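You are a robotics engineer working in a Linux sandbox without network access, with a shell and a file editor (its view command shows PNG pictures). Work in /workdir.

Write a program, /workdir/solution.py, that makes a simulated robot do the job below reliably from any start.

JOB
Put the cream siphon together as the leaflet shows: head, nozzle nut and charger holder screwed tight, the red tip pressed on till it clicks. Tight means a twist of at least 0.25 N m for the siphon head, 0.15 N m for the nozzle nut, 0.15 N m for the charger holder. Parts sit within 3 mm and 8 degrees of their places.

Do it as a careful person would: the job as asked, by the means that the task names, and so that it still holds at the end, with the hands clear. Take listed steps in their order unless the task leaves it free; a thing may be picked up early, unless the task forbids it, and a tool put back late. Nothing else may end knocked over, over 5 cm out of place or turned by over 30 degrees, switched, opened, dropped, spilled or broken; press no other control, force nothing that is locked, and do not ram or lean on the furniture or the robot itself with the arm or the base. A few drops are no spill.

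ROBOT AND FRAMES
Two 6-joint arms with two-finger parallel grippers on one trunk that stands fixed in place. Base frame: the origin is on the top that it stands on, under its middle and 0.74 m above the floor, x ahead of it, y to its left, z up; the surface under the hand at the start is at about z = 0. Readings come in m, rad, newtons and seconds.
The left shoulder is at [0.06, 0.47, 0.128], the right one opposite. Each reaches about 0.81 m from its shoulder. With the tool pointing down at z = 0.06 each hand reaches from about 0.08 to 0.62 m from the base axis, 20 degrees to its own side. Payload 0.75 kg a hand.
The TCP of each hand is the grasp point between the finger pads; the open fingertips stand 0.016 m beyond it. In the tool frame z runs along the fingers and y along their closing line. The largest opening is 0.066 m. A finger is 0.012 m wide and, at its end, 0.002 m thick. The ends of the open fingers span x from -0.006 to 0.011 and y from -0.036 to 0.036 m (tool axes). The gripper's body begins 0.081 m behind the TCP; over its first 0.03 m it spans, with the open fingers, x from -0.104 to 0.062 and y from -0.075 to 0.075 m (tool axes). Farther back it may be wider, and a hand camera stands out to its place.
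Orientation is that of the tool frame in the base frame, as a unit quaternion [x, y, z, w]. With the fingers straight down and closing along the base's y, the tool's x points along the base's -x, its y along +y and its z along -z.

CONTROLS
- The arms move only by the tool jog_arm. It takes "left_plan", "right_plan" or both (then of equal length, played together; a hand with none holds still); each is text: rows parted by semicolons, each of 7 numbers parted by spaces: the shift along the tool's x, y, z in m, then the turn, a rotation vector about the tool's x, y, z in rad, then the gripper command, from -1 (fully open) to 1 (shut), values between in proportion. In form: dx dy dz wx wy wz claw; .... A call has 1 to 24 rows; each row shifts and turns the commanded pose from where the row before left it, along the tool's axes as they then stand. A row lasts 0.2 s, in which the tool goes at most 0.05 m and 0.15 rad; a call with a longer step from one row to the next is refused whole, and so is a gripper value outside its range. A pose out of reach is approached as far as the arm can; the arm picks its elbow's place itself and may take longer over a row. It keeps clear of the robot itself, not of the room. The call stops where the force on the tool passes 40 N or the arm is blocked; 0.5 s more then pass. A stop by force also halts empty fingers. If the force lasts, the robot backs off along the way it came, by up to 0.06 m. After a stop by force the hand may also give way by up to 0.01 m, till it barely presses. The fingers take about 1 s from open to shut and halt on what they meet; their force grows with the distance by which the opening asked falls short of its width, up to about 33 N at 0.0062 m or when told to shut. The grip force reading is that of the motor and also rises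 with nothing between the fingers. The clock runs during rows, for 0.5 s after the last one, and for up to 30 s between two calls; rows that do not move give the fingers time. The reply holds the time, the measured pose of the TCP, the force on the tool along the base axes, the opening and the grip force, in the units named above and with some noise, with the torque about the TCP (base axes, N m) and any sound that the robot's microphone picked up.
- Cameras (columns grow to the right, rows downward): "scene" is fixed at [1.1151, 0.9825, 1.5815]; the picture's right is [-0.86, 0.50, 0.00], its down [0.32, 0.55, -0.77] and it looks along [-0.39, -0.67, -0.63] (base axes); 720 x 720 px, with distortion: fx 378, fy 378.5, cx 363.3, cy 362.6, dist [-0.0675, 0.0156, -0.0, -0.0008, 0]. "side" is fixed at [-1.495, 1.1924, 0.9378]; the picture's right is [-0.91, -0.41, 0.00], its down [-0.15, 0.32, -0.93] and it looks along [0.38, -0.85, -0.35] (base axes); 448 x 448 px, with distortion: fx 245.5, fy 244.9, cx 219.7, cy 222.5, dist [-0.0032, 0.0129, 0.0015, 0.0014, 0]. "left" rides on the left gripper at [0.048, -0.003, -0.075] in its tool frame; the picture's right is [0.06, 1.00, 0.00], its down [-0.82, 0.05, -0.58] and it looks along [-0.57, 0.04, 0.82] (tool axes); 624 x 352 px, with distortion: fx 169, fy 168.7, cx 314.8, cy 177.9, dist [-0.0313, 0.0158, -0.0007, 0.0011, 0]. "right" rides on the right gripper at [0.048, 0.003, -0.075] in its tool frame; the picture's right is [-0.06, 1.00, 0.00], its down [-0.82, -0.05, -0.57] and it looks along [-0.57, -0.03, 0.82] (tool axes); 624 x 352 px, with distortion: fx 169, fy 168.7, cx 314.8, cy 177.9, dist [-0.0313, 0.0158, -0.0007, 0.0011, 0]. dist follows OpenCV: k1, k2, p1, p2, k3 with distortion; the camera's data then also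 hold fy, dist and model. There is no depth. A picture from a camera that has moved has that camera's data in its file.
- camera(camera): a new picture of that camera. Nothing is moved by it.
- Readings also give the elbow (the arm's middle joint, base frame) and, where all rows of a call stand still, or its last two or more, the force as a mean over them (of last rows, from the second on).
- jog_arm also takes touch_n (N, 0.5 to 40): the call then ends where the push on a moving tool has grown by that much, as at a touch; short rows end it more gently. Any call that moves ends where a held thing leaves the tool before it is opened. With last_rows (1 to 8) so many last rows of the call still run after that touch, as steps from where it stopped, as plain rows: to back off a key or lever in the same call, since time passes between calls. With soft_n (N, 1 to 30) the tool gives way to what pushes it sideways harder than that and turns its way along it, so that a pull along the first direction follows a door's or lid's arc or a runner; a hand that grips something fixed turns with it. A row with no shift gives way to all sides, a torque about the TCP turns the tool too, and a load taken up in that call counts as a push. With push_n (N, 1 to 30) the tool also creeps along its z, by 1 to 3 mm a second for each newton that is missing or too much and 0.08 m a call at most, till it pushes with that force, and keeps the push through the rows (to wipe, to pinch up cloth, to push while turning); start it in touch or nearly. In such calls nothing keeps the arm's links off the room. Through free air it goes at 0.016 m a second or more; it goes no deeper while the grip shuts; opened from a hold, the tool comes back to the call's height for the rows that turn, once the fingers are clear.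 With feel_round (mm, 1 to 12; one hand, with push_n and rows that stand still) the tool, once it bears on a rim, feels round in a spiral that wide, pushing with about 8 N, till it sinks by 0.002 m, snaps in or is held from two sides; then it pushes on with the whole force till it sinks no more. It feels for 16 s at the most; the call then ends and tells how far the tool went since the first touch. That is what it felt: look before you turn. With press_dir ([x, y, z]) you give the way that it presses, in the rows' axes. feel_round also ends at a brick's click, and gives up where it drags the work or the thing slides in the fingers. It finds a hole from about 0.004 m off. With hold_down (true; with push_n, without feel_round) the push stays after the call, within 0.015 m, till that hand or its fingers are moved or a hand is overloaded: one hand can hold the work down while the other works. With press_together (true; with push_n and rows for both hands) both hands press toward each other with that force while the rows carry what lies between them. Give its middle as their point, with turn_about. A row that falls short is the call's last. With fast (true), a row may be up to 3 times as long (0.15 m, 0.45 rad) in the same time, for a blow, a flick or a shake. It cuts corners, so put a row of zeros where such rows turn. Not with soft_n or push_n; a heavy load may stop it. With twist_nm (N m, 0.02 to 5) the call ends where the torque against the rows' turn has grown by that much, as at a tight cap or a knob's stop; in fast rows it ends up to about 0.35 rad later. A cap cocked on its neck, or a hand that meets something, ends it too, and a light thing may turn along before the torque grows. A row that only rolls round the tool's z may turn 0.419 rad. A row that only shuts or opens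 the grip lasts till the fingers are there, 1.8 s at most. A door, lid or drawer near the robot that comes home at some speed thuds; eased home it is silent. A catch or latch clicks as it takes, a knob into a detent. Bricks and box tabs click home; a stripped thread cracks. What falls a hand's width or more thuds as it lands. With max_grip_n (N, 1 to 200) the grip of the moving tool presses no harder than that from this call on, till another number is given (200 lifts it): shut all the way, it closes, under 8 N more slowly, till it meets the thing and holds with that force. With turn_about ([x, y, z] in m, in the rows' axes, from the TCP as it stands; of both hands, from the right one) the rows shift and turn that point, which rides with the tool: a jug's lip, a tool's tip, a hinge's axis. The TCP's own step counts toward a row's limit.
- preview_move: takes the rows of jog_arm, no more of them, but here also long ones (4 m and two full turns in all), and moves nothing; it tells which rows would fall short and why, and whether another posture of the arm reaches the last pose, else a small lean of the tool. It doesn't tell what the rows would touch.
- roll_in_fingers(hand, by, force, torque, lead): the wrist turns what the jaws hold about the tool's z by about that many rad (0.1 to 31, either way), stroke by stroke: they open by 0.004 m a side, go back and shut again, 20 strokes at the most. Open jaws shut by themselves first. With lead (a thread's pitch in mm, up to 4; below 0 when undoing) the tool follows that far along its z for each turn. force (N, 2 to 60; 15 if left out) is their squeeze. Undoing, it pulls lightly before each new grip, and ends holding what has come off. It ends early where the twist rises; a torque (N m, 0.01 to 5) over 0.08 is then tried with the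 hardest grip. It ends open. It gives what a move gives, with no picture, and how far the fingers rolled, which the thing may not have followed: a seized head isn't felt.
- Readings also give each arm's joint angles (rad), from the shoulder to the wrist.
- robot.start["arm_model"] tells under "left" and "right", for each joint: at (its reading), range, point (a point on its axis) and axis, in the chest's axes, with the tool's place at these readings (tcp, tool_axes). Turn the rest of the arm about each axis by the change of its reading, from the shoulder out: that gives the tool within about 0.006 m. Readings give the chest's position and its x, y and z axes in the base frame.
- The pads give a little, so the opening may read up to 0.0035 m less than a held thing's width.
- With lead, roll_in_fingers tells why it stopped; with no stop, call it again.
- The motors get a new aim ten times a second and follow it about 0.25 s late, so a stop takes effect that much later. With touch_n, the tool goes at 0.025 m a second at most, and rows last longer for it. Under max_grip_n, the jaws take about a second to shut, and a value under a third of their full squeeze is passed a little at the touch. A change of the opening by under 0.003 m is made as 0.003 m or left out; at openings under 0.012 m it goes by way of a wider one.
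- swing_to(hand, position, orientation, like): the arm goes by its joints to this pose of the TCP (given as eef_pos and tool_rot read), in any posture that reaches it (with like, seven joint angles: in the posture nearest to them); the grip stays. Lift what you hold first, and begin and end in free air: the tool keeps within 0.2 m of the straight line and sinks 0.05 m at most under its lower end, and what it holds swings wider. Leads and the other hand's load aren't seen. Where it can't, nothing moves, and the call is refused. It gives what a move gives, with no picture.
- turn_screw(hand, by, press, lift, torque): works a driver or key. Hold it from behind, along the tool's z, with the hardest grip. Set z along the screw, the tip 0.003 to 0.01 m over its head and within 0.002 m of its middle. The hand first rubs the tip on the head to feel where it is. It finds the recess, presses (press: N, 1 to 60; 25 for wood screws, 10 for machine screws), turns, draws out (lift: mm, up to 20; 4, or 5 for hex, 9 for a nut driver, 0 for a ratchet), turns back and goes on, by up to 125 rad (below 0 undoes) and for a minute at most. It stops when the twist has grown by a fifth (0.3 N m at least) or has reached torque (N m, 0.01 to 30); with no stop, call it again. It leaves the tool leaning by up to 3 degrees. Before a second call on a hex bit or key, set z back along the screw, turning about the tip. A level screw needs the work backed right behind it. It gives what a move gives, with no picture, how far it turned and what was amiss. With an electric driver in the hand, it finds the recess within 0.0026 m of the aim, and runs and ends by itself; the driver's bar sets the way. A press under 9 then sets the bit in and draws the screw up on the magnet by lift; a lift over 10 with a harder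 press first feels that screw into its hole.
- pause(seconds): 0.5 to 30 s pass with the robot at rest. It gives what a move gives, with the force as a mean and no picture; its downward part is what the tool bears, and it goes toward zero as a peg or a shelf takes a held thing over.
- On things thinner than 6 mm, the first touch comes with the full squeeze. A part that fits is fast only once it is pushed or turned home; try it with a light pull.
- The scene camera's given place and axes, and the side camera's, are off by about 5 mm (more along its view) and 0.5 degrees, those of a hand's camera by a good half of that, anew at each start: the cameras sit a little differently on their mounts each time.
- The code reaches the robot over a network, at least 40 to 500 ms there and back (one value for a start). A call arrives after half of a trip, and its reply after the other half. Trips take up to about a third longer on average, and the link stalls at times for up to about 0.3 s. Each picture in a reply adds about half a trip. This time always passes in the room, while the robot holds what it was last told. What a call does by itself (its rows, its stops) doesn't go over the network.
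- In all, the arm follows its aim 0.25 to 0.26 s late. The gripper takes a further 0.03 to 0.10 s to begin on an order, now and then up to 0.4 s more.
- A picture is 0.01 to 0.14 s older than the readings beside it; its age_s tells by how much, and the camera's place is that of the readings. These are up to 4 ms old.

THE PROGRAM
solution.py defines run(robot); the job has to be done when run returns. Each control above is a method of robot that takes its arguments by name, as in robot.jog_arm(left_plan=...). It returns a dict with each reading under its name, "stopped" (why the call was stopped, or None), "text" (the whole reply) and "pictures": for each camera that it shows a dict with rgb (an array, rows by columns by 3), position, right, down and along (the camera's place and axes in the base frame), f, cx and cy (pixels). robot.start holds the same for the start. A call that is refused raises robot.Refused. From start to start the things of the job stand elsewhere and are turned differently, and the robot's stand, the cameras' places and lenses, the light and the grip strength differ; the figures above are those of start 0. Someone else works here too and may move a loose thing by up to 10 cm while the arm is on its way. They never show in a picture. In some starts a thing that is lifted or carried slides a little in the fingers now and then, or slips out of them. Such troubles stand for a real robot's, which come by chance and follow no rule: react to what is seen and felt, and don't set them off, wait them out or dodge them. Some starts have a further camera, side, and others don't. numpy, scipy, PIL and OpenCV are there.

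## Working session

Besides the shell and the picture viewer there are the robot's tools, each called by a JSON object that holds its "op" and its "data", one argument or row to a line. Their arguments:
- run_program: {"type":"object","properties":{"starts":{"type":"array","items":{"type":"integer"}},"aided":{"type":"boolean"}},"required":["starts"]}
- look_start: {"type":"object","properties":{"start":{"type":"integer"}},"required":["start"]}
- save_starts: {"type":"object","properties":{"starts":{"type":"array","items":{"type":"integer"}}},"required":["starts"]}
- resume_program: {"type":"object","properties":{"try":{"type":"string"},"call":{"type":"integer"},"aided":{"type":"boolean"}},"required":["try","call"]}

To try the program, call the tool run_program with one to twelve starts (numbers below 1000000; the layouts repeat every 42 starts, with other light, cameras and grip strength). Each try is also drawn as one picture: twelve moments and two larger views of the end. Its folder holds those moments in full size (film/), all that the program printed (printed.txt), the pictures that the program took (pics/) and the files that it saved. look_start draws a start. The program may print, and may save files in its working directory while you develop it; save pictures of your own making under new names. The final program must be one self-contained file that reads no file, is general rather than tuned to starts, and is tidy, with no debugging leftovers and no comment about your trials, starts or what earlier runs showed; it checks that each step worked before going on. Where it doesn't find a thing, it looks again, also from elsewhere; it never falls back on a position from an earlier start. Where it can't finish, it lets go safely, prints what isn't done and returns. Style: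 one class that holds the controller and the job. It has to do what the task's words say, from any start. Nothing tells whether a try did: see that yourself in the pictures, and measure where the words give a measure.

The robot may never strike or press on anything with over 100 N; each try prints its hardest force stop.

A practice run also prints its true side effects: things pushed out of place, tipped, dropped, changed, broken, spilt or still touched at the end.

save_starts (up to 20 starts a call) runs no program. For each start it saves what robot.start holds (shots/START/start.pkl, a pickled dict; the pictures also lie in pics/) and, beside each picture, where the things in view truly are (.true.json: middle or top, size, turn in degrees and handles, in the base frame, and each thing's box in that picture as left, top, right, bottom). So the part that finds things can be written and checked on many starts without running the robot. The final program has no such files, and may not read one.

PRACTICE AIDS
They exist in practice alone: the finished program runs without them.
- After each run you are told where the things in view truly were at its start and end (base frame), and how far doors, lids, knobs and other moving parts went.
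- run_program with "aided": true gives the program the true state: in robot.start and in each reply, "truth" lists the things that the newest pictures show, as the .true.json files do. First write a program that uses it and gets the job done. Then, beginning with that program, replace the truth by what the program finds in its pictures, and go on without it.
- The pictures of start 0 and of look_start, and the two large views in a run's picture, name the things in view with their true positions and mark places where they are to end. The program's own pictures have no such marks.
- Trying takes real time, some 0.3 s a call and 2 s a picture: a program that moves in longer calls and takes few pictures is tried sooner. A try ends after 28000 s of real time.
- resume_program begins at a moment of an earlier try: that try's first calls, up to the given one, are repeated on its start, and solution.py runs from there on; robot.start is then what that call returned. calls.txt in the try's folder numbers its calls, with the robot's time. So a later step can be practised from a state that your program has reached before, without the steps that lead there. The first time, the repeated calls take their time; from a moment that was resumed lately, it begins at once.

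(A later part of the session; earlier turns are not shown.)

View /workdir/v/a.png

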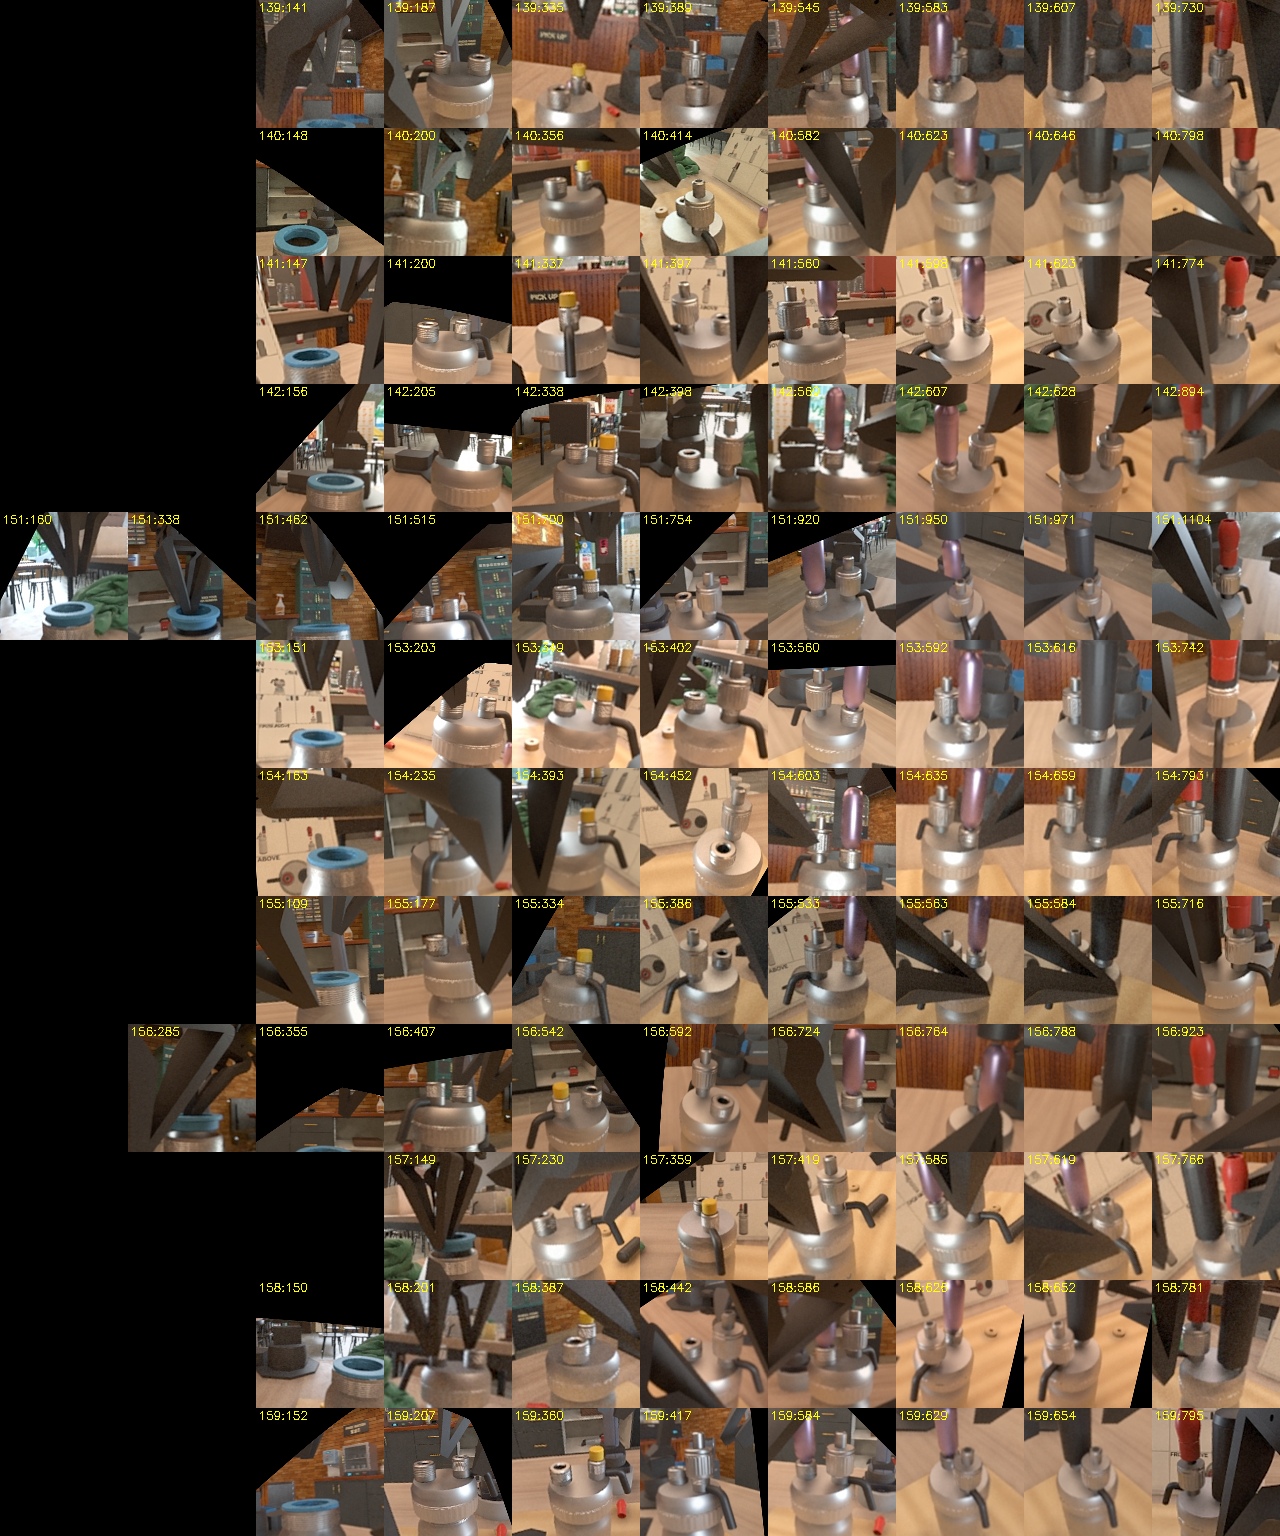

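View /workdir/runs/034_start151/film.png

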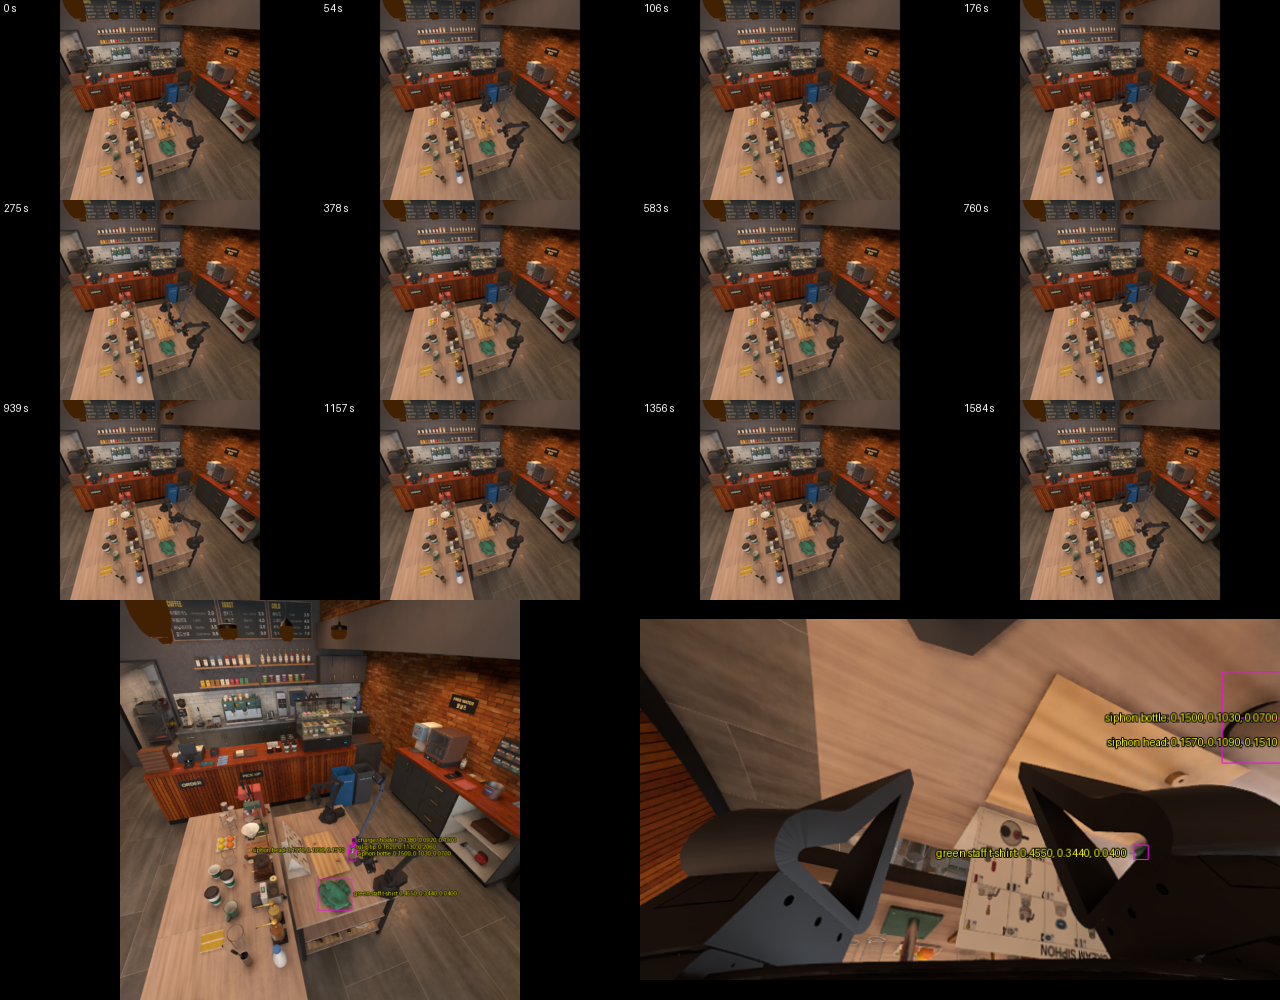

